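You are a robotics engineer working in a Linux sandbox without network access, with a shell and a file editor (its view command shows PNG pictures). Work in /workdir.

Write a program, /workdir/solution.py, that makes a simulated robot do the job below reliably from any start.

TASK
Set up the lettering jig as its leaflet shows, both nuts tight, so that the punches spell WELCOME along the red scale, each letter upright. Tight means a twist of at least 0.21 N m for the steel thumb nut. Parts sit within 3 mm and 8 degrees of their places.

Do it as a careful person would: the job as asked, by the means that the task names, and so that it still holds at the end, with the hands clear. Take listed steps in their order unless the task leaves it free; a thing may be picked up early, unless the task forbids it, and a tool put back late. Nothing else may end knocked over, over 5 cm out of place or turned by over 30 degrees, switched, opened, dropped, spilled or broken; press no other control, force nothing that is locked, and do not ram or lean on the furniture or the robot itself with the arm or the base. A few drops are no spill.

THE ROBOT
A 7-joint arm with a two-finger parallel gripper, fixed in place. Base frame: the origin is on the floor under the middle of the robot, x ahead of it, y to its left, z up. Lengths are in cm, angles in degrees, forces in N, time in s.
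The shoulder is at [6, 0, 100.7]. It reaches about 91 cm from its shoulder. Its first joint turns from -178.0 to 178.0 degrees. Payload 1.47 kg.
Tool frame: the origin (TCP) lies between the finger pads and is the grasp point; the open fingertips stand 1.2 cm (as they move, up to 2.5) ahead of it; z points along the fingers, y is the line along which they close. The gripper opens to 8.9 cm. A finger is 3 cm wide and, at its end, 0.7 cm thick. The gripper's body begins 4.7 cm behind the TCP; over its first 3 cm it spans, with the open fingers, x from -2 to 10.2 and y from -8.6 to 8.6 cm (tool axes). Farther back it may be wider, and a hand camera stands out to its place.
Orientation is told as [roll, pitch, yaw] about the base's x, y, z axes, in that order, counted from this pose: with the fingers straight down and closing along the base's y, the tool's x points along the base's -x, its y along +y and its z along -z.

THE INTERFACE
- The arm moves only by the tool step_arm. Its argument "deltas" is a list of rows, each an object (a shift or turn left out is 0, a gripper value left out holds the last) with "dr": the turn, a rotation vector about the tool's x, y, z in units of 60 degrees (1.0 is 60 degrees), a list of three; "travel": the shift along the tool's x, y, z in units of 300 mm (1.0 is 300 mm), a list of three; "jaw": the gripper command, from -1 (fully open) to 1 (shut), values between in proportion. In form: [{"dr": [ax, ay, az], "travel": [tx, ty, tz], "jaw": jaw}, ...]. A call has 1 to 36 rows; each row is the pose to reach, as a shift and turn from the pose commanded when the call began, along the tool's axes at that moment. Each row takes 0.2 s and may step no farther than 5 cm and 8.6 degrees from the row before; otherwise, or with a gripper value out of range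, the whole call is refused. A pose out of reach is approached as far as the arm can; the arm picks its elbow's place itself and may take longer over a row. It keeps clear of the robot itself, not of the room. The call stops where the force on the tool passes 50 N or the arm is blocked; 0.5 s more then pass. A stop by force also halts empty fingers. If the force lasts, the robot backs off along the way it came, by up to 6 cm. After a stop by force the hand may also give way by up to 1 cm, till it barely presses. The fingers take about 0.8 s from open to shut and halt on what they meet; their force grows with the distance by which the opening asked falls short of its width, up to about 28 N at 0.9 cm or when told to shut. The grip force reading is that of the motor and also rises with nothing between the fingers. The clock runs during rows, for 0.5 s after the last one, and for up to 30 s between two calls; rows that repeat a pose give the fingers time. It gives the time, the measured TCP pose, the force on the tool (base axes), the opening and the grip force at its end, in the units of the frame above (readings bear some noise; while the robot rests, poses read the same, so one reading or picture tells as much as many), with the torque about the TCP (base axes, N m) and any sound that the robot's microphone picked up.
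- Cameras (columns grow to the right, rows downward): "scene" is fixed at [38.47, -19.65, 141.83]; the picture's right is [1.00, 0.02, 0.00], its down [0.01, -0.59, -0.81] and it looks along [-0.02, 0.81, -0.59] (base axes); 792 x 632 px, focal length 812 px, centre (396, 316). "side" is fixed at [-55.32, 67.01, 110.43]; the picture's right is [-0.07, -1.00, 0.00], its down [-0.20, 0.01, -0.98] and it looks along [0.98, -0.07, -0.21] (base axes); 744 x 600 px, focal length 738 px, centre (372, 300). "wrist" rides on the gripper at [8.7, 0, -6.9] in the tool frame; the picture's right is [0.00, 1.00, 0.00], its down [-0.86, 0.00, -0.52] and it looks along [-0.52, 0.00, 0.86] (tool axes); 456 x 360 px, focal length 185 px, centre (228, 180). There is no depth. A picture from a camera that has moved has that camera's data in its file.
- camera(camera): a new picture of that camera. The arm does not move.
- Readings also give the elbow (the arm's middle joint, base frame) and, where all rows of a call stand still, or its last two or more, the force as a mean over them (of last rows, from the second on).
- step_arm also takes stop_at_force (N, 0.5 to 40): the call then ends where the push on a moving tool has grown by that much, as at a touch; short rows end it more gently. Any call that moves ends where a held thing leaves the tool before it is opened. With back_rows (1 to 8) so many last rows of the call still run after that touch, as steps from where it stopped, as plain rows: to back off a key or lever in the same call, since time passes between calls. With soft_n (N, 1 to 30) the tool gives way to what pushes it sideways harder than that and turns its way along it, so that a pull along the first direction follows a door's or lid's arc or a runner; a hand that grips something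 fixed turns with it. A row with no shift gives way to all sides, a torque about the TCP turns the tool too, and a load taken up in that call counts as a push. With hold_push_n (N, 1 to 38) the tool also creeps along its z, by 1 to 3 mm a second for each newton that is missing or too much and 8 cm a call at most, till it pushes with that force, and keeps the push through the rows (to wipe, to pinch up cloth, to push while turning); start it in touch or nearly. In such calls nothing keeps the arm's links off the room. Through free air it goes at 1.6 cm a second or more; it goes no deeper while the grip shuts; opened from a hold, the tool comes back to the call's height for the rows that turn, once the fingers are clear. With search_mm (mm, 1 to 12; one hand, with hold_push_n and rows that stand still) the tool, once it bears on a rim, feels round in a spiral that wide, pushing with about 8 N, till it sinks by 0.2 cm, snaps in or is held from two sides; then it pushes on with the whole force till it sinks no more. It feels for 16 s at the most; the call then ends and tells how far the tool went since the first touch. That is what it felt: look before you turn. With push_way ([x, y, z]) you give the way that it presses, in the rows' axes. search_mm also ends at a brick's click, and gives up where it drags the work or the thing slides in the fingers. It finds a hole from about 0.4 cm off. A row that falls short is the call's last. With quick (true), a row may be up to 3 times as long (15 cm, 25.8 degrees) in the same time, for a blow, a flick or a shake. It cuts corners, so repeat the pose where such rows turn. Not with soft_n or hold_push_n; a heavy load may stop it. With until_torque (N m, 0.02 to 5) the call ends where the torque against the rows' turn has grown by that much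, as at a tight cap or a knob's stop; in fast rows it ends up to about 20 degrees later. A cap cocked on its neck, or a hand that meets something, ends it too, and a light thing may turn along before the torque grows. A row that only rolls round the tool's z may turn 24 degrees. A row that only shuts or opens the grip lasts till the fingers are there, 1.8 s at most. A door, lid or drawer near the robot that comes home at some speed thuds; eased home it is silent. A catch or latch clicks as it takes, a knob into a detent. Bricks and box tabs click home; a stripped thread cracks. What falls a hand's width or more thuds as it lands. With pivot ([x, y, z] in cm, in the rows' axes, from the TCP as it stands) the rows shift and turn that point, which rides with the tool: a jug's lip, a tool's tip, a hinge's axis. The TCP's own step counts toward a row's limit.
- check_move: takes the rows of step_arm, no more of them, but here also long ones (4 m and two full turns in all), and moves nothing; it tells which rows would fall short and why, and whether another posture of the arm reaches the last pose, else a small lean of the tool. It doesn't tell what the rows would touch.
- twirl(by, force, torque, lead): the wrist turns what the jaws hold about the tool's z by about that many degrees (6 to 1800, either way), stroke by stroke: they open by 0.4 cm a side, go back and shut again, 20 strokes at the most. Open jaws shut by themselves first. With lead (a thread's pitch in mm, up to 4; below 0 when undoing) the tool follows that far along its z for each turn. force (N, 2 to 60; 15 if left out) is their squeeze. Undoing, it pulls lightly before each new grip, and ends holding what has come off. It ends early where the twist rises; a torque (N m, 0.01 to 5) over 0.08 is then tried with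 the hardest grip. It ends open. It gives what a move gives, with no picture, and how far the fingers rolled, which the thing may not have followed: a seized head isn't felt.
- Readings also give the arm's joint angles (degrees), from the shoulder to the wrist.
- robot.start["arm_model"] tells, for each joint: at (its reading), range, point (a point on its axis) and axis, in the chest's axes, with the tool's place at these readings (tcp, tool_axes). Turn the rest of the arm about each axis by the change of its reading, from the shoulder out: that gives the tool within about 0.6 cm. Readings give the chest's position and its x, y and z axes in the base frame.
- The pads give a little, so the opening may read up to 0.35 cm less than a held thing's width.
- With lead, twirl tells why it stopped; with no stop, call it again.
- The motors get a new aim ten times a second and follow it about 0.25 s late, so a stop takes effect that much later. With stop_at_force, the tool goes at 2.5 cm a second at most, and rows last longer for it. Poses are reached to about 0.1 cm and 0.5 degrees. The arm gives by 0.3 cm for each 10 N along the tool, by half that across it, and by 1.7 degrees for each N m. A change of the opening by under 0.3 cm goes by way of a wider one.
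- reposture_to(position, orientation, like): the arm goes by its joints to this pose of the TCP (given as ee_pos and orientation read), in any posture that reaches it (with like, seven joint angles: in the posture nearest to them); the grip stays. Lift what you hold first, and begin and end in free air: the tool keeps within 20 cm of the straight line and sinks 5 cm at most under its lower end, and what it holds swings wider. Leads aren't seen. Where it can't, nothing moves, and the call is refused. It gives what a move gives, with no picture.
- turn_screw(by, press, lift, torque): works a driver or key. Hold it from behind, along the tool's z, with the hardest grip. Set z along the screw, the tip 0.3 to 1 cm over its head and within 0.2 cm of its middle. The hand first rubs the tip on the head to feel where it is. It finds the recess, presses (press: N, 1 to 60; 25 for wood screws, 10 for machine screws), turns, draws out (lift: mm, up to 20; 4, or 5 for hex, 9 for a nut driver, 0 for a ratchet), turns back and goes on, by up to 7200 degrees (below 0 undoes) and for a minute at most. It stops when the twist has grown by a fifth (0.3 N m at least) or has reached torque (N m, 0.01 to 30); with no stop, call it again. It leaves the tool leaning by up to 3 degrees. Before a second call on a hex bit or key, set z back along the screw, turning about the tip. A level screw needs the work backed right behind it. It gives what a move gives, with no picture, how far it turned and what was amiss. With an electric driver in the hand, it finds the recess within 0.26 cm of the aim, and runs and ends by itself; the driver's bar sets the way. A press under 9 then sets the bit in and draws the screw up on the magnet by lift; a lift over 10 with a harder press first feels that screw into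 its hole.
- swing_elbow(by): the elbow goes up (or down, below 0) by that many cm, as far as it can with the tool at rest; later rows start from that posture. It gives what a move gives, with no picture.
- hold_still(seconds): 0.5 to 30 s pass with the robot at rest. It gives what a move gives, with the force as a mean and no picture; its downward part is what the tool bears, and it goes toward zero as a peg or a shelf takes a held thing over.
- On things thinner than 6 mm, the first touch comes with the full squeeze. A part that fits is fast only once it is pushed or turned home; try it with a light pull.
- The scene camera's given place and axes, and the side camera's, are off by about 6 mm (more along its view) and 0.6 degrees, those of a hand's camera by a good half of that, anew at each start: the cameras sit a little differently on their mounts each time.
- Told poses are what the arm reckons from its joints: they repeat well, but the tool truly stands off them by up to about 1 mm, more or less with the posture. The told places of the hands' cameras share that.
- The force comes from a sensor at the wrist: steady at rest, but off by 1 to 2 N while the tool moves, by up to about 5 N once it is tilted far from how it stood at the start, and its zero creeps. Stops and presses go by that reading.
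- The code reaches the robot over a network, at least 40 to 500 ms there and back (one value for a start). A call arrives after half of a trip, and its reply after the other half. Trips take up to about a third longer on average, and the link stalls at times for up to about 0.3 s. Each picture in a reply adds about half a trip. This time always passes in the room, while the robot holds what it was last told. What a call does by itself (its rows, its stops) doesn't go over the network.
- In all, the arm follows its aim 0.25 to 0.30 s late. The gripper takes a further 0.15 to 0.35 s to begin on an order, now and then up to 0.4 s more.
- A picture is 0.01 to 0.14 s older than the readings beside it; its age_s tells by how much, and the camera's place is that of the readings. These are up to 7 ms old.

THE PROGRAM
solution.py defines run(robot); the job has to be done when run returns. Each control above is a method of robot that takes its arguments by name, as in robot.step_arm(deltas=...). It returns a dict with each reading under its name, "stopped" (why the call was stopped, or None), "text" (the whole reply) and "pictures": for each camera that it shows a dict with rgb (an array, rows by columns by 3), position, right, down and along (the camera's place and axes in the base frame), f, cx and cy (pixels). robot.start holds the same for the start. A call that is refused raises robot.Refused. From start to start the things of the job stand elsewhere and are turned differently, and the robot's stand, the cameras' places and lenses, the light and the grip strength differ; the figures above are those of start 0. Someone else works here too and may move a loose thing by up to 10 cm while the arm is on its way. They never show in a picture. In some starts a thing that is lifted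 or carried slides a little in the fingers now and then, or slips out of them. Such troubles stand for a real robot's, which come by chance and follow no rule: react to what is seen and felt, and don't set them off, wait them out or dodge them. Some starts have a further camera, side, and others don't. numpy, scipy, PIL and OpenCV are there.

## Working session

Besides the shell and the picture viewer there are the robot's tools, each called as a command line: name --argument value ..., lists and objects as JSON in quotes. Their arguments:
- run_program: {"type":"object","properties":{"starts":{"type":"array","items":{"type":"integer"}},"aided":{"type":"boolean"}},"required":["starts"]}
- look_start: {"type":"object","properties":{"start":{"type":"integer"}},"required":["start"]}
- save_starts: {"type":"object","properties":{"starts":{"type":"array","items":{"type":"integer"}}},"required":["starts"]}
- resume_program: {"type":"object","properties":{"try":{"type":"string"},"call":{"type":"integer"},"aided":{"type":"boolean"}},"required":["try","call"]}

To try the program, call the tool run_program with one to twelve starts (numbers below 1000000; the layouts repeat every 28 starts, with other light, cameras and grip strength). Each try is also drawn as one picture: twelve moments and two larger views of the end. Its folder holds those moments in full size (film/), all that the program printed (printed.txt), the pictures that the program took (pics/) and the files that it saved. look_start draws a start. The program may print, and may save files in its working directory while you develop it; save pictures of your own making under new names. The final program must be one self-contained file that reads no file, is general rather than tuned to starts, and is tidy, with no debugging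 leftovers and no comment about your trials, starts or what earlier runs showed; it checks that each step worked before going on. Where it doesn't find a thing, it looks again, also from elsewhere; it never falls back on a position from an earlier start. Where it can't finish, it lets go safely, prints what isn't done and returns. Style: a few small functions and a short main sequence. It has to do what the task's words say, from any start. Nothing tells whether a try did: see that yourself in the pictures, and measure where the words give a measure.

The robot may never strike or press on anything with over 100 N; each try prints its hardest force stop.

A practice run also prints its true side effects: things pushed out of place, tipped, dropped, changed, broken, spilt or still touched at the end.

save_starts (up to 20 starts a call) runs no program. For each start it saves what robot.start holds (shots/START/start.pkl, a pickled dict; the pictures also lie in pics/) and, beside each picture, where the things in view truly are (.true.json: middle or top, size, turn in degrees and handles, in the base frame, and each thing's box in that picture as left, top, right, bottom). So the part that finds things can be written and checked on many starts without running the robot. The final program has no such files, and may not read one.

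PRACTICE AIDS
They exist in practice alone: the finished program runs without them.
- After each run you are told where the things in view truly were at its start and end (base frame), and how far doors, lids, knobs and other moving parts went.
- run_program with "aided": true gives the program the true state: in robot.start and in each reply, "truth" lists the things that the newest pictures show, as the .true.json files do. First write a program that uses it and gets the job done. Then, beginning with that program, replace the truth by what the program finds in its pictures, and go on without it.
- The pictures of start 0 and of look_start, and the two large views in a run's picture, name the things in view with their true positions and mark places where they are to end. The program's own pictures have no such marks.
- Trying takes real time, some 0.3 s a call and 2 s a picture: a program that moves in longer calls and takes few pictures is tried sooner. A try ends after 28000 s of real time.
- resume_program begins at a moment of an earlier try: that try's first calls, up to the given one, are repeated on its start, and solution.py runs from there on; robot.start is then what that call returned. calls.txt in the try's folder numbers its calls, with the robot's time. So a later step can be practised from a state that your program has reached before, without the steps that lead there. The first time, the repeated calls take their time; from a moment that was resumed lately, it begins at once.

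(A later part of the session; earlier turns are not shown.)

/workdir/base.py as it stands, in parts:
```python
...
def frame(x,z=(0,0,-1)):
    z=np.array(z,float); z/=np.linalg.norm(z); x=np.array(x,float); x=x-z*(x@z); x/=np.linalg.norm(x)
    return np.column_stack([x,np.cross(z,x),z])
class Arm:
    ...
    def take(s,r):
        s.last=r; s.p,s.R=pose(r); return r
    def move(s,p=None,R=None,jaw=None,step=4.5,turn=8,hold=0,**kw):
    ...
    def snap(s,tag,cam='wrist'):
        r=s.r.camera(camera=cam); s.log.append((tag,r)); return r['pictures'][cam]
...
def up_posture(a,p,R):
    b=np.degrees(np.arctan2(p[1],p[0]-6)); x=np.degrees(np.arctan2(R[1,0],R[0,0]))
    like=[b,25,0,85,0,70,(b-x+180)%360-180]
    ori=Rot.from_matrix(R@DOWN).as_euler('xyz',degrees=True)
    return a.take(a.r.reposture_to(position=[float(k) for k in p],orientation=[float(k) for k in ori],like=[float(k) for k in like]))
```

View /workdir/pics/v.png

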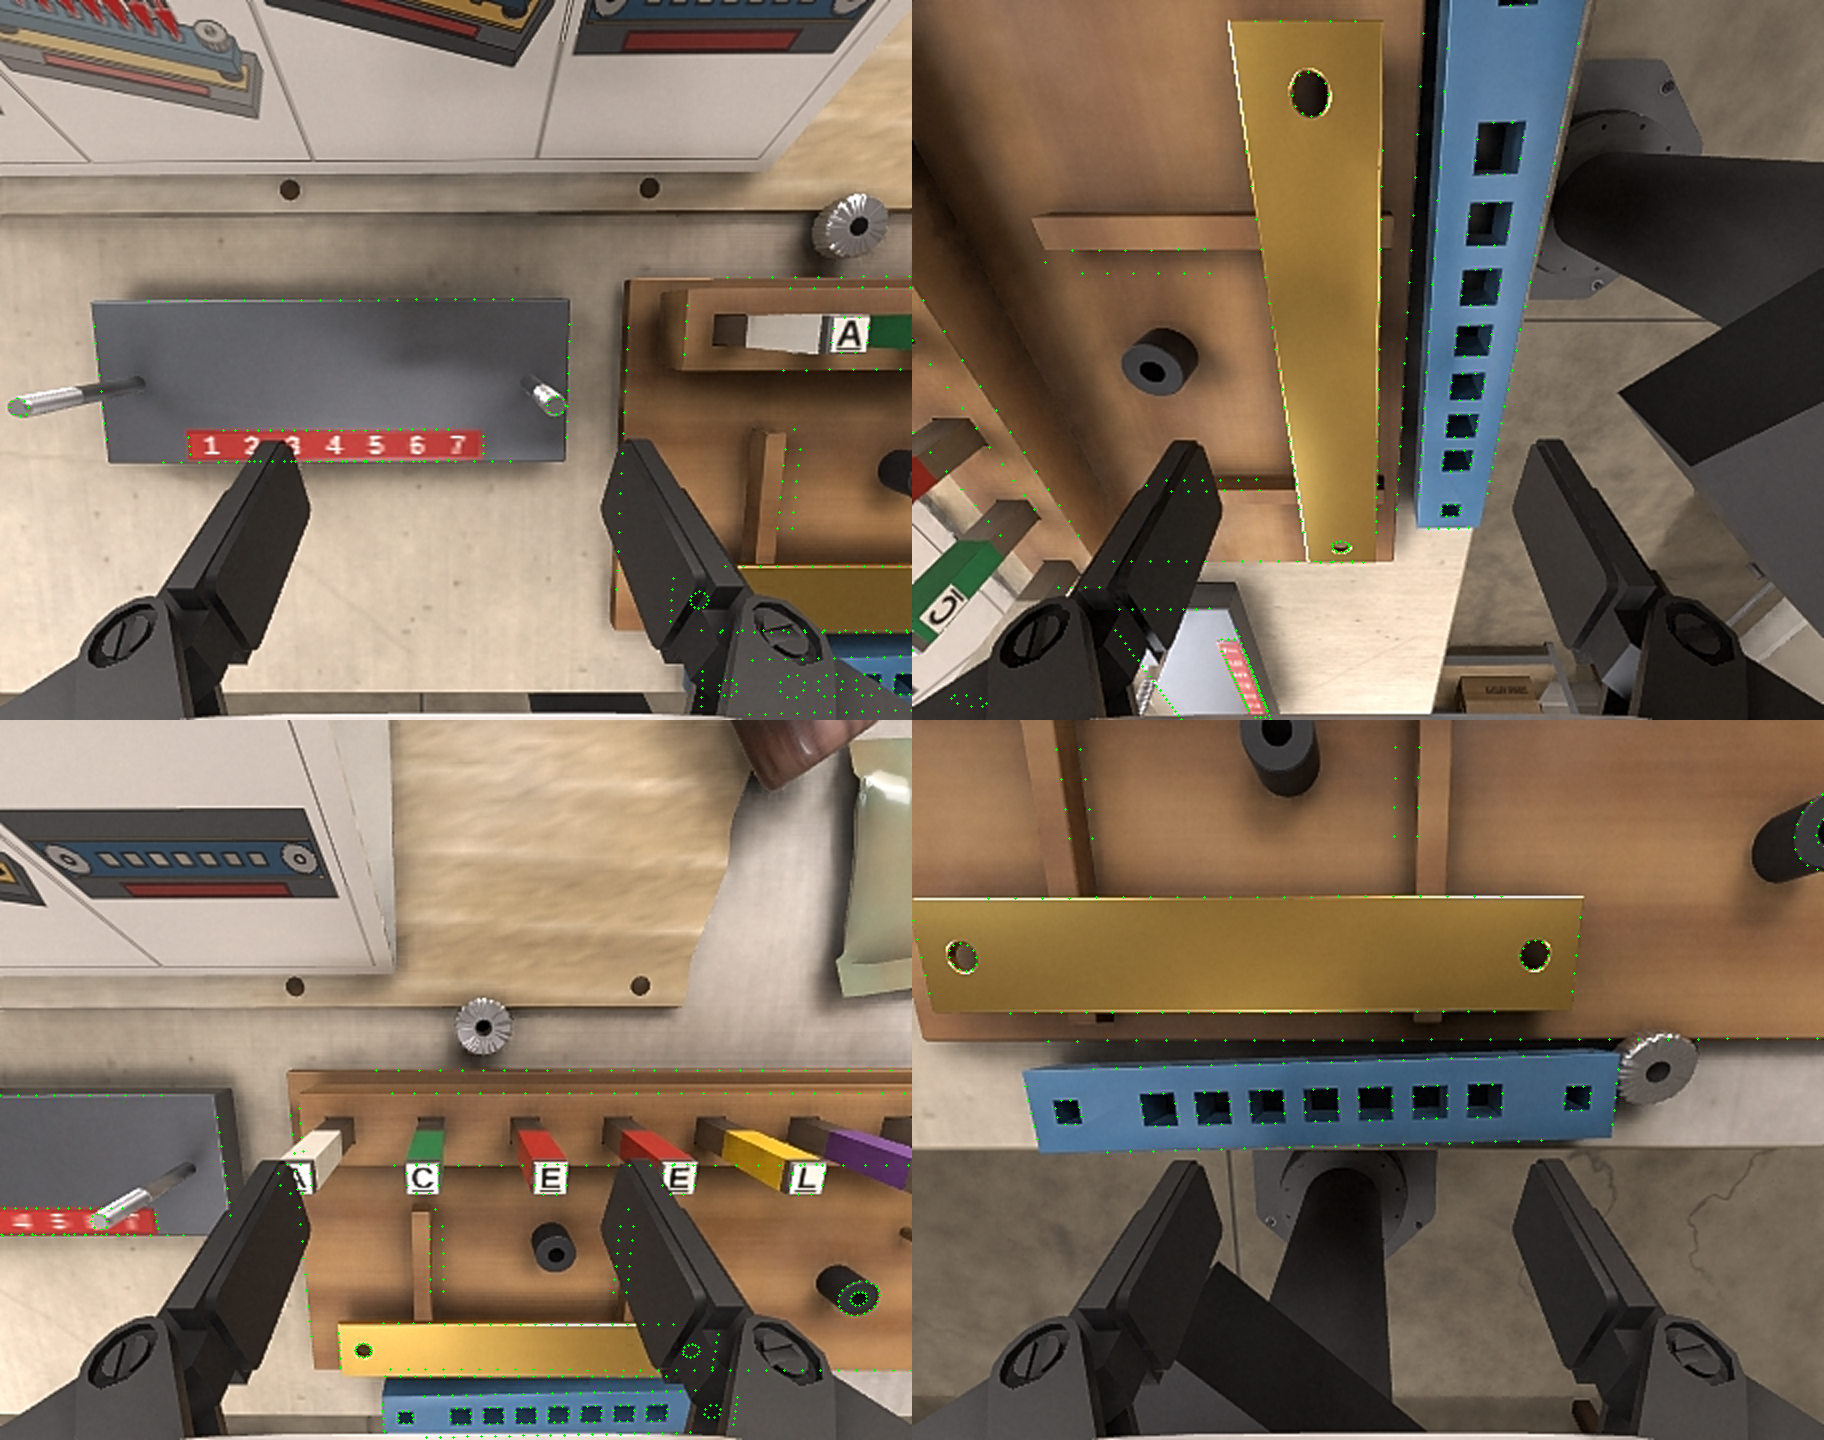

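```bash
cd /workdir; cat > body.py <<'E'
def run(robot):
    a=Arm(robot)
    A=np.array([21.245,57.343,74]); B=np.array([43.149,29.025,74.]); y=np.radians(-45.07)
    u=np.array([np.cos(y),np.sin(y),0]); v=np.array([-u[1],u[0],0]); z=np.array([0,0,1.]); F=np.array([u,v,z])
    def err(p,R): return (F@(a.p-p)).round(2),Rot.from_matrix(R.T@a.R).as_rotvec(degrees=True).round(2)
    def touch(tag,d,f=2,step=.1):
        r=a.move(a.p+d,step=step,stop_at_force=f); print(tag,(F@(a.p-A)).round(2),r['ft_force'],bool(r['stopped']))
    r=up_posture(a,A+z*30-v*8,frame(u))
    R=frame(u)
    for p in [A+z*14,A+z*12+u*5,A+z*13-u*9]:
        for k in range(4):
            a.move(p,R); print('settle',k,*err(p,R))
        w=a.snap('x'); print('cam',(a.R.T@(w['position']-a.p)).round(3),(a.R.T@w['along']).round(4))
        for k in range(1,4):
            a.move(a.p-z*.5); print('down',*err(p-z*.5*k,R))
        a.move(a.p-z*1,step=.1,stop_at_force=3); print('downf',*err(p-z*2.5,R))
    a.move(A+z*11-v*6,R,jaw=1,hold=5)
    for ov in [.15,.4,.7,1.0,1.3,1.6]:
        p=A+z*(2.44+1.8-ov)-v*5.8; a.move(p,R); a.move(p,R); touch('side %.2f'%ov,v*1.6); a.move(a.p-v*.5)
    a.move(a.p+z*9-v*2); R=frame(v); a.move(R=R)
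    for ov in [.15,.4,.8,1.5]:
        p=A+z*(2.44+1.8-ov)-v*6.2; a.move(p,R); a.move(p,R); touch('edge %.2f'%ov,v*1.6); a.move(a.p-v*.5)
    for t in [20,35,45]:
        R=frame(v)@Rot.from_euler('y',t,degrees=True).as_matrix()
        a.move(A+z*4-v*11,R,jaw=0,hold=4); touch('corner %d gap %.2f'%(t,a.last['finger_gap']),-z*2); print(a.last['orientation']); a.move(a.p+z)
E
cat base.py body.py > solution.py
```

```text
(no output)
```

run_program --starts '[5]'

```text
start 5: the program ran to its end; ended at 143 s after 80 calls; force stops 0; side effects: none; picture: runs/009_start5/film.png
truly, at the start (base frame, cm): blank door plate middle [32.8, 30.0, 75.9], turned -45.0 degrees; blue guide bar middle [30.7, 24.7, 74.8], turned -43.0 degrees; black spacer middle [48.2, 19.7, 75.5], turned -171.0 degrees; black spacer middle [38.2, 33.5, 75.5], turned 170.0 degrees; green letter punch middle [38.7, 43.3, 78.4], turned -45.0 degrees; red letter punch middle [41.9, 40.2, 78.4], turned -45.0 degrees; red letter punch middle [45.0, 37.1, 78.4], turned -45.0 degrees; yellow letter punch middle [48.1, 33.9, 78.4], turned -45.0 degrees; purple letter punch middle [51.2, 30.8, 78.4], turned -45.0 degrees; orange letter punch middle [57.4, 24.6, 78.4], turned -45.0 degrees; blue letter punch middle [60.5, 21.5, 78.4], turned -45.0 degrees; steel thumb nut middle [43.9, 44.9, 74.7], turned -50.0 degrees; steel thumb nut middle [40.3, 17.0, 74.8], turned -111.0 degrees; jig anvil middle [21.2, 57.3, 77.3], turned -45.0 degrees; white letter punch middle [35.6, 46.4, 78.4], turned -45.0 degrees; jig leaflet middle [34.6, 71.4, 87.9], turned -45.0 degrees
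truly, at the end (base frame, cm): blank door plate middle [32.8, 30.0, 75.9], turned -45.0 degrees; blue guide bar middle [30.7, 24.7, 74.8], turned -43.0 degrees; black spacer middle [48.2, 19.7, 75.5], turned -171.0 degrees; black spacer middle [38.2, 33.5, 75.5], turned 170.0 degrees; green letter punch middle [38.7, 43.3, 78.4], turned -45.0 degrees; red letter punch middle [41.9, 40.2, 78.4], turned -45.0 degrees; red letter punch middle [45.0, 37.1, 78.4], turned -45.0 degrees; yellow letter punch middle [48.1, 33.9, 78.4], turned -45.0 degrees; purple letter punch middle [51.2, 30.8, 78.4], turned -45.0 degrees; orange letter punch middle [57.4, 24.6, 78.4], turned -45.0 degrees; blue letter punch middle [60.5, 21.5, 78.4], turned -45.0 degrees; steel thumb nut middle [43.9, 44.9, 74.7], turned -50.0 degrees; steel thumb nut middle [40.3, 17.0, 74.8], turned -111.0 degrees; jig anvil middle [21.2, 57.3, 77.3], turned -45.0 degrees; white letter punch middle [35.6, 46.4, 78.4], turned -45.0 degrees; jig leaflet middle [34.6, 71.4, 87.9], turned -45.0 degrees
settle 0 [-0.01  0.02  0.02] [-0.1   0.   -0.07]
settle 1 [ 0.08  0.   -0.07] [-0.1   0.   -0.07]
settle 2 [-0.06 -0.06  0.03] [-0.1   0.   -0.07]
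settle 3 [-0.03  0.01 -0.1 ] [0.3  0.3  0.43]
cam [ 8.608  0.03  -6.985] [-0.5179 -0.0016  0.8555]
down [ 0.03 -0.01 -0.02] [0.4  0.3  0.43]
down [ 0.03  0.   -0.04] [0.4  0.3  0.43]
down [ 0.04 -0.01 -0.06] [0.3  0.3  0.43]
downf [-0.01  0.02 -0.03] [0.3  0.3  0.43]
settle 0 [ 0.04 -0.01  0.  ] [-0.   -0.1  -0.07]
settle 1 [ 0.03 -0.05 -0.02] [ 0.1  -0.1  -0.07]
settle 2 [-0.07  0.04 -0.02] [ 0.1  -0.1  -0.17]
settle 3 [ 0.01  0.02 -0.04] [ 0.1  -0.1  -0.07]
cam [ 8.593  0.023 -6.995] [-5.179e-01  6.000e-04  8.554e-01]
down [0.02 0.   0.04] [-0.   -0.1  -0.07]
down [ 0.06  0.   -0.01] [ 0.1  -0.1  -0.07]
down [0.04 0.04 0.06] [ 0.1  -0.1  -0.07]
downf [0.03 0.06 0.05] [ 0.1  -0.1  -0.07]
settle 0 [ 0.05  0.05 -0.04] [-0.2   0.4   0.23]
settle 1 [-0.02 -0.07 -0.04] [ 0.   -0.1   0.13]
settle 2 [-0.06  0.08  0.08] [ 0.   -0.1   0.13]
settle 3 [ 0.06  0.03 -0.03] [-0.   -0.1  -0.37]
cam [ 8.579  0.038 -6.965] [-0.5177 -0.001   0.8556]
down [ 0.01 -0.02 -0.01] [ 0.1  -0.2  -0.37]
down [ 0.03 -0.02 -0.06] [-0.   -0.1  -0.37]
down [ 0.03 -0.03 -0.07] [-0.   -0.1  -0.37]
downf [ 0.   -0.03 -0.08] [-0.   -0.1  -0.37]
side 0.15 [ 0.04 -4.69  4.04] [-0.2, -0.4, 0.4] True
side 0.40 [-0.02 -4.67  3.89] [0.3, -0.3, 0.5] True
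side 0.70 [-0.05 -4.69  3.55] [0.0, -0.6, 0.8] True
side 1.00 [-0.01 -5.34  3.28] [0.0, -0.2, 0.0] True
side 1.30 [-0.02 -5.32  2.93] [-0.1, -0.2, 0.7] True
side 1.60 [ 0.04 -5.34  2.7 ] [0.0, 0.0, 0.6] True
edge 0.15 [ 0.08 -5.51  4.09] [-0.1, -0.4, 0.3] True
edge 0.40 [ 0.05 -5.53  3.81] [0.1, -0.5, 0.6] True
edge 0.80 [ 0.07 -5.53  3.4 ] [-0.2, -0.2, 0.5] True
edge 1.50 [-0.04 -5.51  2.77] [-0.1, -0.7, 0.6] True
corner 20 gap 4.43 [ -0.16 -10.95   2.73] [0.1, -0.2, 1.1] True
[0.1, 20.0, -135.3]
corner 35 gap 4.43 [ -0.11 -10.93   2.81] [0.7, -0.7, 0.7] True
[0.1, 35.0, -135.0]
corner 45 gap 4.43 [  0.03 -11.02   2.75] [0.3, -0.6, 0.9] True
[0.0, 45.2, -135.1]
```

```bash
cd /workdir; cat $(ls -d runs/* | tail -1)/printed.txt | head -45
```

```text
settle 0 [-0.01  0.02  0.02] [-0.1   0.   -0.07]
settle 1 [ 0.08  0.   -0.07] [-0.1   0.   -0.07]
settle 2 [-0.06 -0.06  0.03] [-0.1   0.   -0.07]
settle 3 [-0.03  0.01 -0.1 ] [0.3  0.3  0.43]
cam [ 8.608  0.03  -6.985] [-0.5179 -0.0016  0.8555]
down [ 0.03 -0.01 -0.02] [0.4  0.3  0.43]
down [ 0.03  0.   -0.04] [0.4  0.3  0.43]
down [ 0.04 -0.01 -0.06] [0.3  0.3  0.43]
downf [-0.01  0.02 -0.03] [0.3  0.3  0.43]
settle 0 [ 0.04 -0.01  0.  ] [-0.   -0.1  -0.07]
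settle 1 [ 0.03 -0.05 -0.02] [ 0.1  -0.1  -0.07]
settle 2 [-0.07  0.04 -0.02] [ 0.1  -0.1  -0.17]
settle 3 [ 0.01  0.02 -0.04] [ 0.1  -0.1  -0.07]
cam [ 8.593  0.023 -6.995] [-5.179e-01  6.000e-04  8.554e-01]
down [0.02 0.   0.04] [-0.   -0.1  -0.07]
down [ 0.06  0.   -0.01] [ 0.1  -0.1  -0.07]
down [0.04 0.04 0.06] [ 0.1  -0.1  -0.07]
downf [0.03 0.06 0.05] [ 0.1  -0.1  -0.07]
settle 0 [ 0.05  0.05 -0.04] [-0.2   0.4   0.23]
settle 1 [-0.02 -0.07 -0.04] [ 0.   -0.1   0.13]
settle 2 [-0.06  0.08  0.08] [ 0.   -0.1   0.13]
settle 3 [ 0.06  0.03 -0.03] [-0.   -0.1  -0.37]
cam [ 8.579  0.038 -6.965] [-0.5177 -0.001   0.8556]
down [ 0.01 -0.02 -0.01] [ 0.1  -0.2  -0.37]
down [ 0.03 -0.02 -0.06] [-0.   -0.1  -0.37]
down [ 0.03 -0.03 -0.07] [-0.   -0.1  -0.37]
downf [ 0.   -0.03 -0.08] [-0.   -0.1  -0.37]
side 0.15 [ 0.04 -4.69  4.04] [-0.2, -0.4, 0.4] True
side 0.40 [-0.02 -4.67  3.89] [0.3, -0.3, 0.5] True
side 0.70 [-0.05 -4.69  3.55] [0.0, -0.6, 0.8] True
side 1.00 [-0.01 -5.34  3.28] [0.0, -0.2, 0.0] True
side 1.30 [-0.02 -5.32  2.93] [-0.1, -0.2, 0.7] True
side 1.60 [ 0.04 -5.34  2.7 ] [0.0, 0.0, 0.6] True
edge 0.15 [ 0.08 -5.51  4.09] [-0.1, -0.4, 0.3] True
edge 0.40 [ 0.05 -5.53  3.81] [0.1, -0.5, 0.6] True
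edge 0.80 [ 0.07 -5.53  3.4 ] [-0.2, -0.2, 0.5] True
edge 1.50 [-0.04 -5.51  2.77] [-0.1, -0.7, 0.6] True
corner 20 gap 4.43 [ -0.16 -10.95   2.73] [0.1, -0.2, 1.1] True
[0.1, 20.0, -135.3]
corner 35 gap 4.43 [ -0.11 -10.93   2.81] [0.7, -0.7, 0.7] True
[0.1, 35.0, -135.0]
corner 45 gap 4.43 [  0.03 -11.02   2.75] [0.3, -0.6, 0.9] True
[0.0, 45.2, -135.1]
```

```bash
cd /workdir; cat > body.py <<'E'
def run(robot):
    a=Arm(robot)
    A=np.array([21.245,57.343,74]); y=np.radians(-45.07)
    u=np.array([np.cos(y),np.sin(y),0]); v=np.array([-u[1],u[0],0]); z=np.array([0,0,1.]); F=np.array([u,v,z])
    r=up_posture(a,A+z*30-v*8,frame(u))
    R=frame(u); a.move(A+z*12,R)
    def cam():
        w=a.snap('x'); return w['position'],np.column_stack([w['right'],w['down'],w['along']]),w['rgb'].mean(2).astype(np.float32)
    c0,R0,g0=cam(); p0=a.p.copy(); tot=np.zeros(6)
    off=R.T@(c0-p0)
    def step(d,w,jog):
        nonlocal tot
        rows=[dict(travel=list((np.array(d)+[0,0,-jog])/30),dr=list(np.array(w)/60))] if jog else []
        rows+=[dict(travel=list(np.array(d)/30),dr=list(np.array(w)/60))]
        a.take(robot.step_arm(deltas=rows)); tot+=np.r_[d,w]
        c,Rc,g=cam(); dR=Rc@R0.T
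        sh=cv2.phaseCorrelate(g0[20:150,150:300],g[20:150,150:300],cv2.createHanningWindow((150,130),cv2.CV_32F))[0]
        print('jog',jog,'cmd',tot.round(2),'cam',(R.T@(c-dR@R@off-p0)).round(2),(R.T@Rot.from_matrix(dR).as_rotvec(degrees=True)).round(2),'ee',(R.T@(a.p-p0)).round(2),np.round(sh,2))
    for k in range(2): step([0,0,0],[0,0,0],0)
    for k in range(2): step([0,0,0],[0,0,0],.5)
    for k in range(4): step([0,.03,0],[0,0,0],0)
    for k in range(4): step([0,-.03,0],[0,0,0],.5)
    for k in range(3): step([0.03,0,0],[0,0,0],.5)
    for k in range(4): step([0,0,0],[0,0,.15],0)
    for k in range(4): step([0,0,0],[0,0,-.15],.5)
    for k in range(3): step([0,0,0],[0,.15,0],.5)
    for k in range(3): step([0,0,.5],[0,0,0],0)
    for x in [u,v,-u]:
        for p in [A+z*14,A+z*14+u*30]:
            a.move(p,frame(x)); c,Rc,g=cam(); print((a.R.T@(c-a.p)).round(2),Rot.from_matrix(a.R.T@Rc).as_rotvec(degrees=True).round(2))
E
cat base.py body.py > solution.py
```

```text
(no output)
```

run_program --starts '[5]'

```text
start 5: the program ran to its end; ended at 89 s after 73 calls; force stops 0; side effects: none; picture: runs/010_start5/film.png
truly, at the start (base frame, cm): blank door plate middle [32.8, 30.0, 75.9], turned -45.0 degrees; blue guide bar middle [30.7, 24.7, 74.8], turned -43.0 degrees; black spacer middle [48.2, 19.7, 75.5], turned -171.0 degrees; black spacer middle [38.2, 33.5, 75.5], turned 170.0 degrees; green letter punch middle [38.7, 43.3, 78.4], turned -45.0 degrees; red letter punch middle [41.9, 40.2, 78.4], turned -45.0 degrees; red letter punch middle [45.0, 37.1, 78.4], turned -45.0 degrees; yellow letter punch middle [48.1, 33.9, 78.4], turned -45.0 degrees; purple letter punch middle [51.2, 30.8, 78.4], turned -45.0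 degrees; orange letter punch middle [57.4, 24.6, 78.4], turned -45.0 degrees; blue letter punch middle [60.5, 21.5, 78.4], turned -45.0 degrees; steel thumb nut middle [43.9, 44.9, 74.7], turned -50.0 degrees; steel thumb nut middle [40.3, 17.0, 74.8], turned -111.0 degrees; jig anvil middle [21.2, 57.3, 77.3], turned -45.0 degrees; white letter punch middle [35.6, 46.4, 78.4], turned -45.0 degrees; jig leaflet middle [34.6, 71.4, 87.9], turned -45.0 degrees
truly, at the end (base frame, cm): blank door plate middle [32.8, 30.0, 75.9], turned -45.0 degrees; blue guide bar middle [30.7, 24.7, 74.8], turned -43.0 degrees; black spacer middle [48.2, 19.7, 75.5], turned -171.0 degrees; black spacer middle [38.2, 33.5, 75.5], turned 170.0 degrees; green letter punch middle [38.7, 43.3, 78.4], turned -45.0 degrees; red letter punch middle [41.9, 40.2, 78.4], turned -45.0 degrees; red letter punch middle [45.0, 37.1, 78.4], turned -45.0 degrees; yellow letter punch middle [48.1, 33.9, 78.4], turned -45.0 degrees; purple letter punch middle [51.2, 30.8, 78.4], turned -45.0 degrees; orange letter punch middle [57.4, 24.6, 78.4], turned -45.0 degrees; blue letter punch middle [60.5, 21.5, 78.4], turned -45.0 degrees; steel thumb nut middle [43.9, 44.9, 74.7], turned -50.0 degrees; steel thumb nut middle [40.3, 17.0, 74.8], turned -111.0 degrees; punch board middle [43.1, 29.0, 75.5], turned -45.0 degrees; white letter punch middle [35.6, 46.4, 78.4], turned -45.0 degrees; pink letter punch middle [54.3, 27.7, 78.4], turned -45.0 degrees
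am [-0.01  0.06  0.12] [-0.    0.01  0.01] ee [-0.03  0.04  0.09] [0.03 0.2 ]
jog 0.5 cmd [0. 0. 0. 0. 0. 0.] cam [-0.01  0.01  0.12] [0.01 0.01 0.02] ee [-0.01 -0.04  0.14] [0.63 0.39]
jog 0.5 cmd [0.03 0.   0.   0.   0.   0.  ] cam [0.05 0.02 0.12] [-0.01  0.02  0.02] ee [ 0.04 -0.03  0.13] [0.32 0.96]
jog 0.5 cmd [0.06 0.   0.   0.   0.   0.  ] cam [0.06 0.03 0.08] [ 0.01 -0.    0.  ] ee [ 0.04 -0.01  0.07] [0.35 1.33]
jog 0.5 cmd [0.09 0.   0.   0.   0.   0.  ] cam [0.13 0.04 0.1 ] [-0.01 -0.    0.02] ee [0.11 0.03 0.14] [-0.52  2.79]
jog 0 cmd [0.09 0.   0.   0.   0.   0.15] cam [0.12 0.06 0.08] [-0.    0.01  0.52] ee [0.1  0.03 0.11] [-1.53  2.39]
jog 0 cmd [0.09 0.   0.   0.   0.   0.3 ] cam [0.12 0.06 0.08] [-0.    0.01  0.52] ee [0.11 0.02 0.11] [-1.58  2.44]
jog 0 cmd [0.09 0.   0.   0.   0.   0.45] cam [0.12 0.06 0.08] [-0.    0.01  0.52] ee [0.11 0.02 0.11] [-1.55  2.5 ]
jog 0 cmd [0.09 0.   0.   0.   0.   0.6 ] cam [0.14 0.04 0.11] [-0.    0.01  0.99] ee [0.1  0.03 0.11] [-2.85  2.42]
jog 0.5 cmd [0.09 0.   0.   0.   0.   0.45] cam [0.11 0.01 0.11] [-0.01  0.01  1.  ] ee [ 0.07 -0.    0.08] [-1.46  1.69]
jog 0.5 cmd [0.09 0.   0.   0.   0.   0.3 ] cam [ 0.07 -0.03  0.13] [-0.   0.   0.5] ee [ 0.05 -0.05  0.13] [-0.27  1.54]
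jog 0.5 cmd [0.09 0.   0.   0.   0.   0.15] cam [ 0.14 -0.    0.13] [-0.01  0.01  0.51] ee [ 0.14 -0.01  0.18] [-0.61  2.76]
jog 0.5 cmd [ 0.09  0.    0.    0.    0.   -0.  ] cam [0.08 0.03 0.09] [0.01 0.01 0.51] ee [0.04 0.02 0.05] [-1.25  1.6 ]
jog 0.5 cmd [ 0.09  0.    0.    0.    0.15 -0.  ] cam [0.07 0.01 0.12] [0.02 0.01 0.51] ee [ 0.1  -0.    0.15] [-0.49  1.54]
jog 0.5 cmd [ 0.09  0.    0.    0.    0.3  -0.  ] cam [0.18 0.03 0.14] [0.33 0.33 0.5 ] ee [ 0.15 -0.04  0.14] [-0.18  4.01]
jog 0.5 cmd [ 0.09  0.    0.    0.    0.45 -0.  ] cam [0.1  0.01 0.15] [0.33 0.33 0.5 ] ee [ 0.06 -0.    0.11] [-0.37  2.74]
jog 0 cmd [ 0.09  0.    0.5   0.    0.45 -0.  ] cam [0.11 0.06 0.65] [0.33 0.35 0.49] ee [0.11 0.01 0.59] [-1.41  2.96]
jog 0 cmd [ 0.09  0.    1.    0.    0.45 -0.  ] cam [0.08 0.03 1.15] [0.33 0.33 0.51] ee [ 0.09 -0.01  1.16] [-1.69  1.89]
jog 0 cmd [ 0.09  0.    1.5   0.    0.45 -0.  ] cam [0.15 0.07 1.59] [0.34 0.33 0.5 ] ee [0.11 0.01 1.57] [-2.18  2.56]
[ 8.6   0.01 -7.02] [-24.48 -24.46  87.54]
[ 8.61  0.02 -7.  ] [-24.3  -24.27  87.66]
[ 8.59 -0.02 -6.97] [-24.25 -24.44  87.67]
[ 8.66 -0.06 -6.94] [-24.43 -24.36  87.66]
[ 8.78 -0.12 -7.02] [-24.41 -24.34  87.63]
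[ 8.72 -0.   -6.9 ] [-24.45 -24.47  87.69]
```

```bash
cd /workdir; head -12 runs/010_start5/printed.txt; python3 - <<'E'
import pickle,numpy as np
from scipy.spatial.transform import Rotation as Rot
L=[r for t,r in pickle.load(open('runs/008_start5/log.pkl','rb'))]
print(L[3]['text'],L[3].keys())
E
cat runs/010_start5/calls.txt | sed -n 5,9p
```

```text
jog 0 cmd [0. 0. 0. 0. 0. 0.] cam [0.02 0.01 0.11] [-0.04  0.02  0.01] ee [-0.01 -0.01  0.12] [0.06 0.46]
jog 0 cmd [0. 0. 0. 0. 0. 0.] cam [0.02 0.01 0.1 ] [-0.03  0.02  0.01] ee [-0.01 -0.01  0.1 ] [0.24 0.53]
jog 0.5 cmd [0. 0. 0. 0. 0. 0.] cam [0.03 0.02 0.13] [-0.03  0.02  0.01] ee [-0.02 -0.05  0.14] [0.21 0.58]
jog 0.5 cmd [0. 0. 0. 0. 0. 0.] cam [ 0.02 -0.01  0.09] [-0.03  0.02  0.01] ee [-0.01 -0.02  0.11] [0.39 0.78]
jog 0 cmd [0.   0.03 0.   0.   0.   0.  ] cam [ 0.02 -0.01  0.09] [-0.03  0.02  0.01] ee [-0.01 -0.02  0.09] [0.35 0.51]
jog 0 cmd [0.   0.06 0.   0.   0.   0.  ] cam [ 0.02 -0.    0.09] [-0.03  0.02  0.  ] ee [-0.01 -0.02  0.09] [0.3  0.59]
jog 0 cmd [0.   0.09 0.   0.   0.   0.  ] cam [0.04 0.14 0.12] [-0.01 -0.    0.01] ee [0.03 0.11 0.08] [-1.56  0.65]
jog 0 cmd [0.   0.12 0.   0.   0.   0.  ] cam [0.04 0.14 0.12] [-0.01  0.    0.02] ee [0.03 0.11 0.09] [-1.48  0.63]
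jog 0.5 cmd [0.   0.09 0.   0.   0.   0.  ] cam [0.02 0.1  0.13] [0.   0.01 0.01] ee [-0.01  0.08  0.13] [-0.68  0.63]
jog 0.5 cmd [0.   0.06 0.   0.   0.   0.  ] cam [0.02 0.1  0.13] [0.01 0.01 0.01] ee [-0.02  0.05  0.16] [-0.7   0.85]
jog 0.5 cmd [0.   0.03 0.   0.   0.   0.  ] cam [-0.01  0.06  0.12] [-0.    0.01  0.01] ee [-0.03  0.04  0.09] [0.03 0.2 ]
jog 0.5 cmd [0. 0. 0. 0. 0. 0.] cam [-0.01  0.01  0.12] [0.01 0.01 0.02] ee [-0.01 -0.04  0.14] [0.63 0.39]
taken dict_keys(['stopped', 'text', 'taken', 'pictures'])
5 11.3 s camera
6 12.7 s step_arm
7 13.2 s camera
8 14.9 s step_arm
9 15.3 s camera
```

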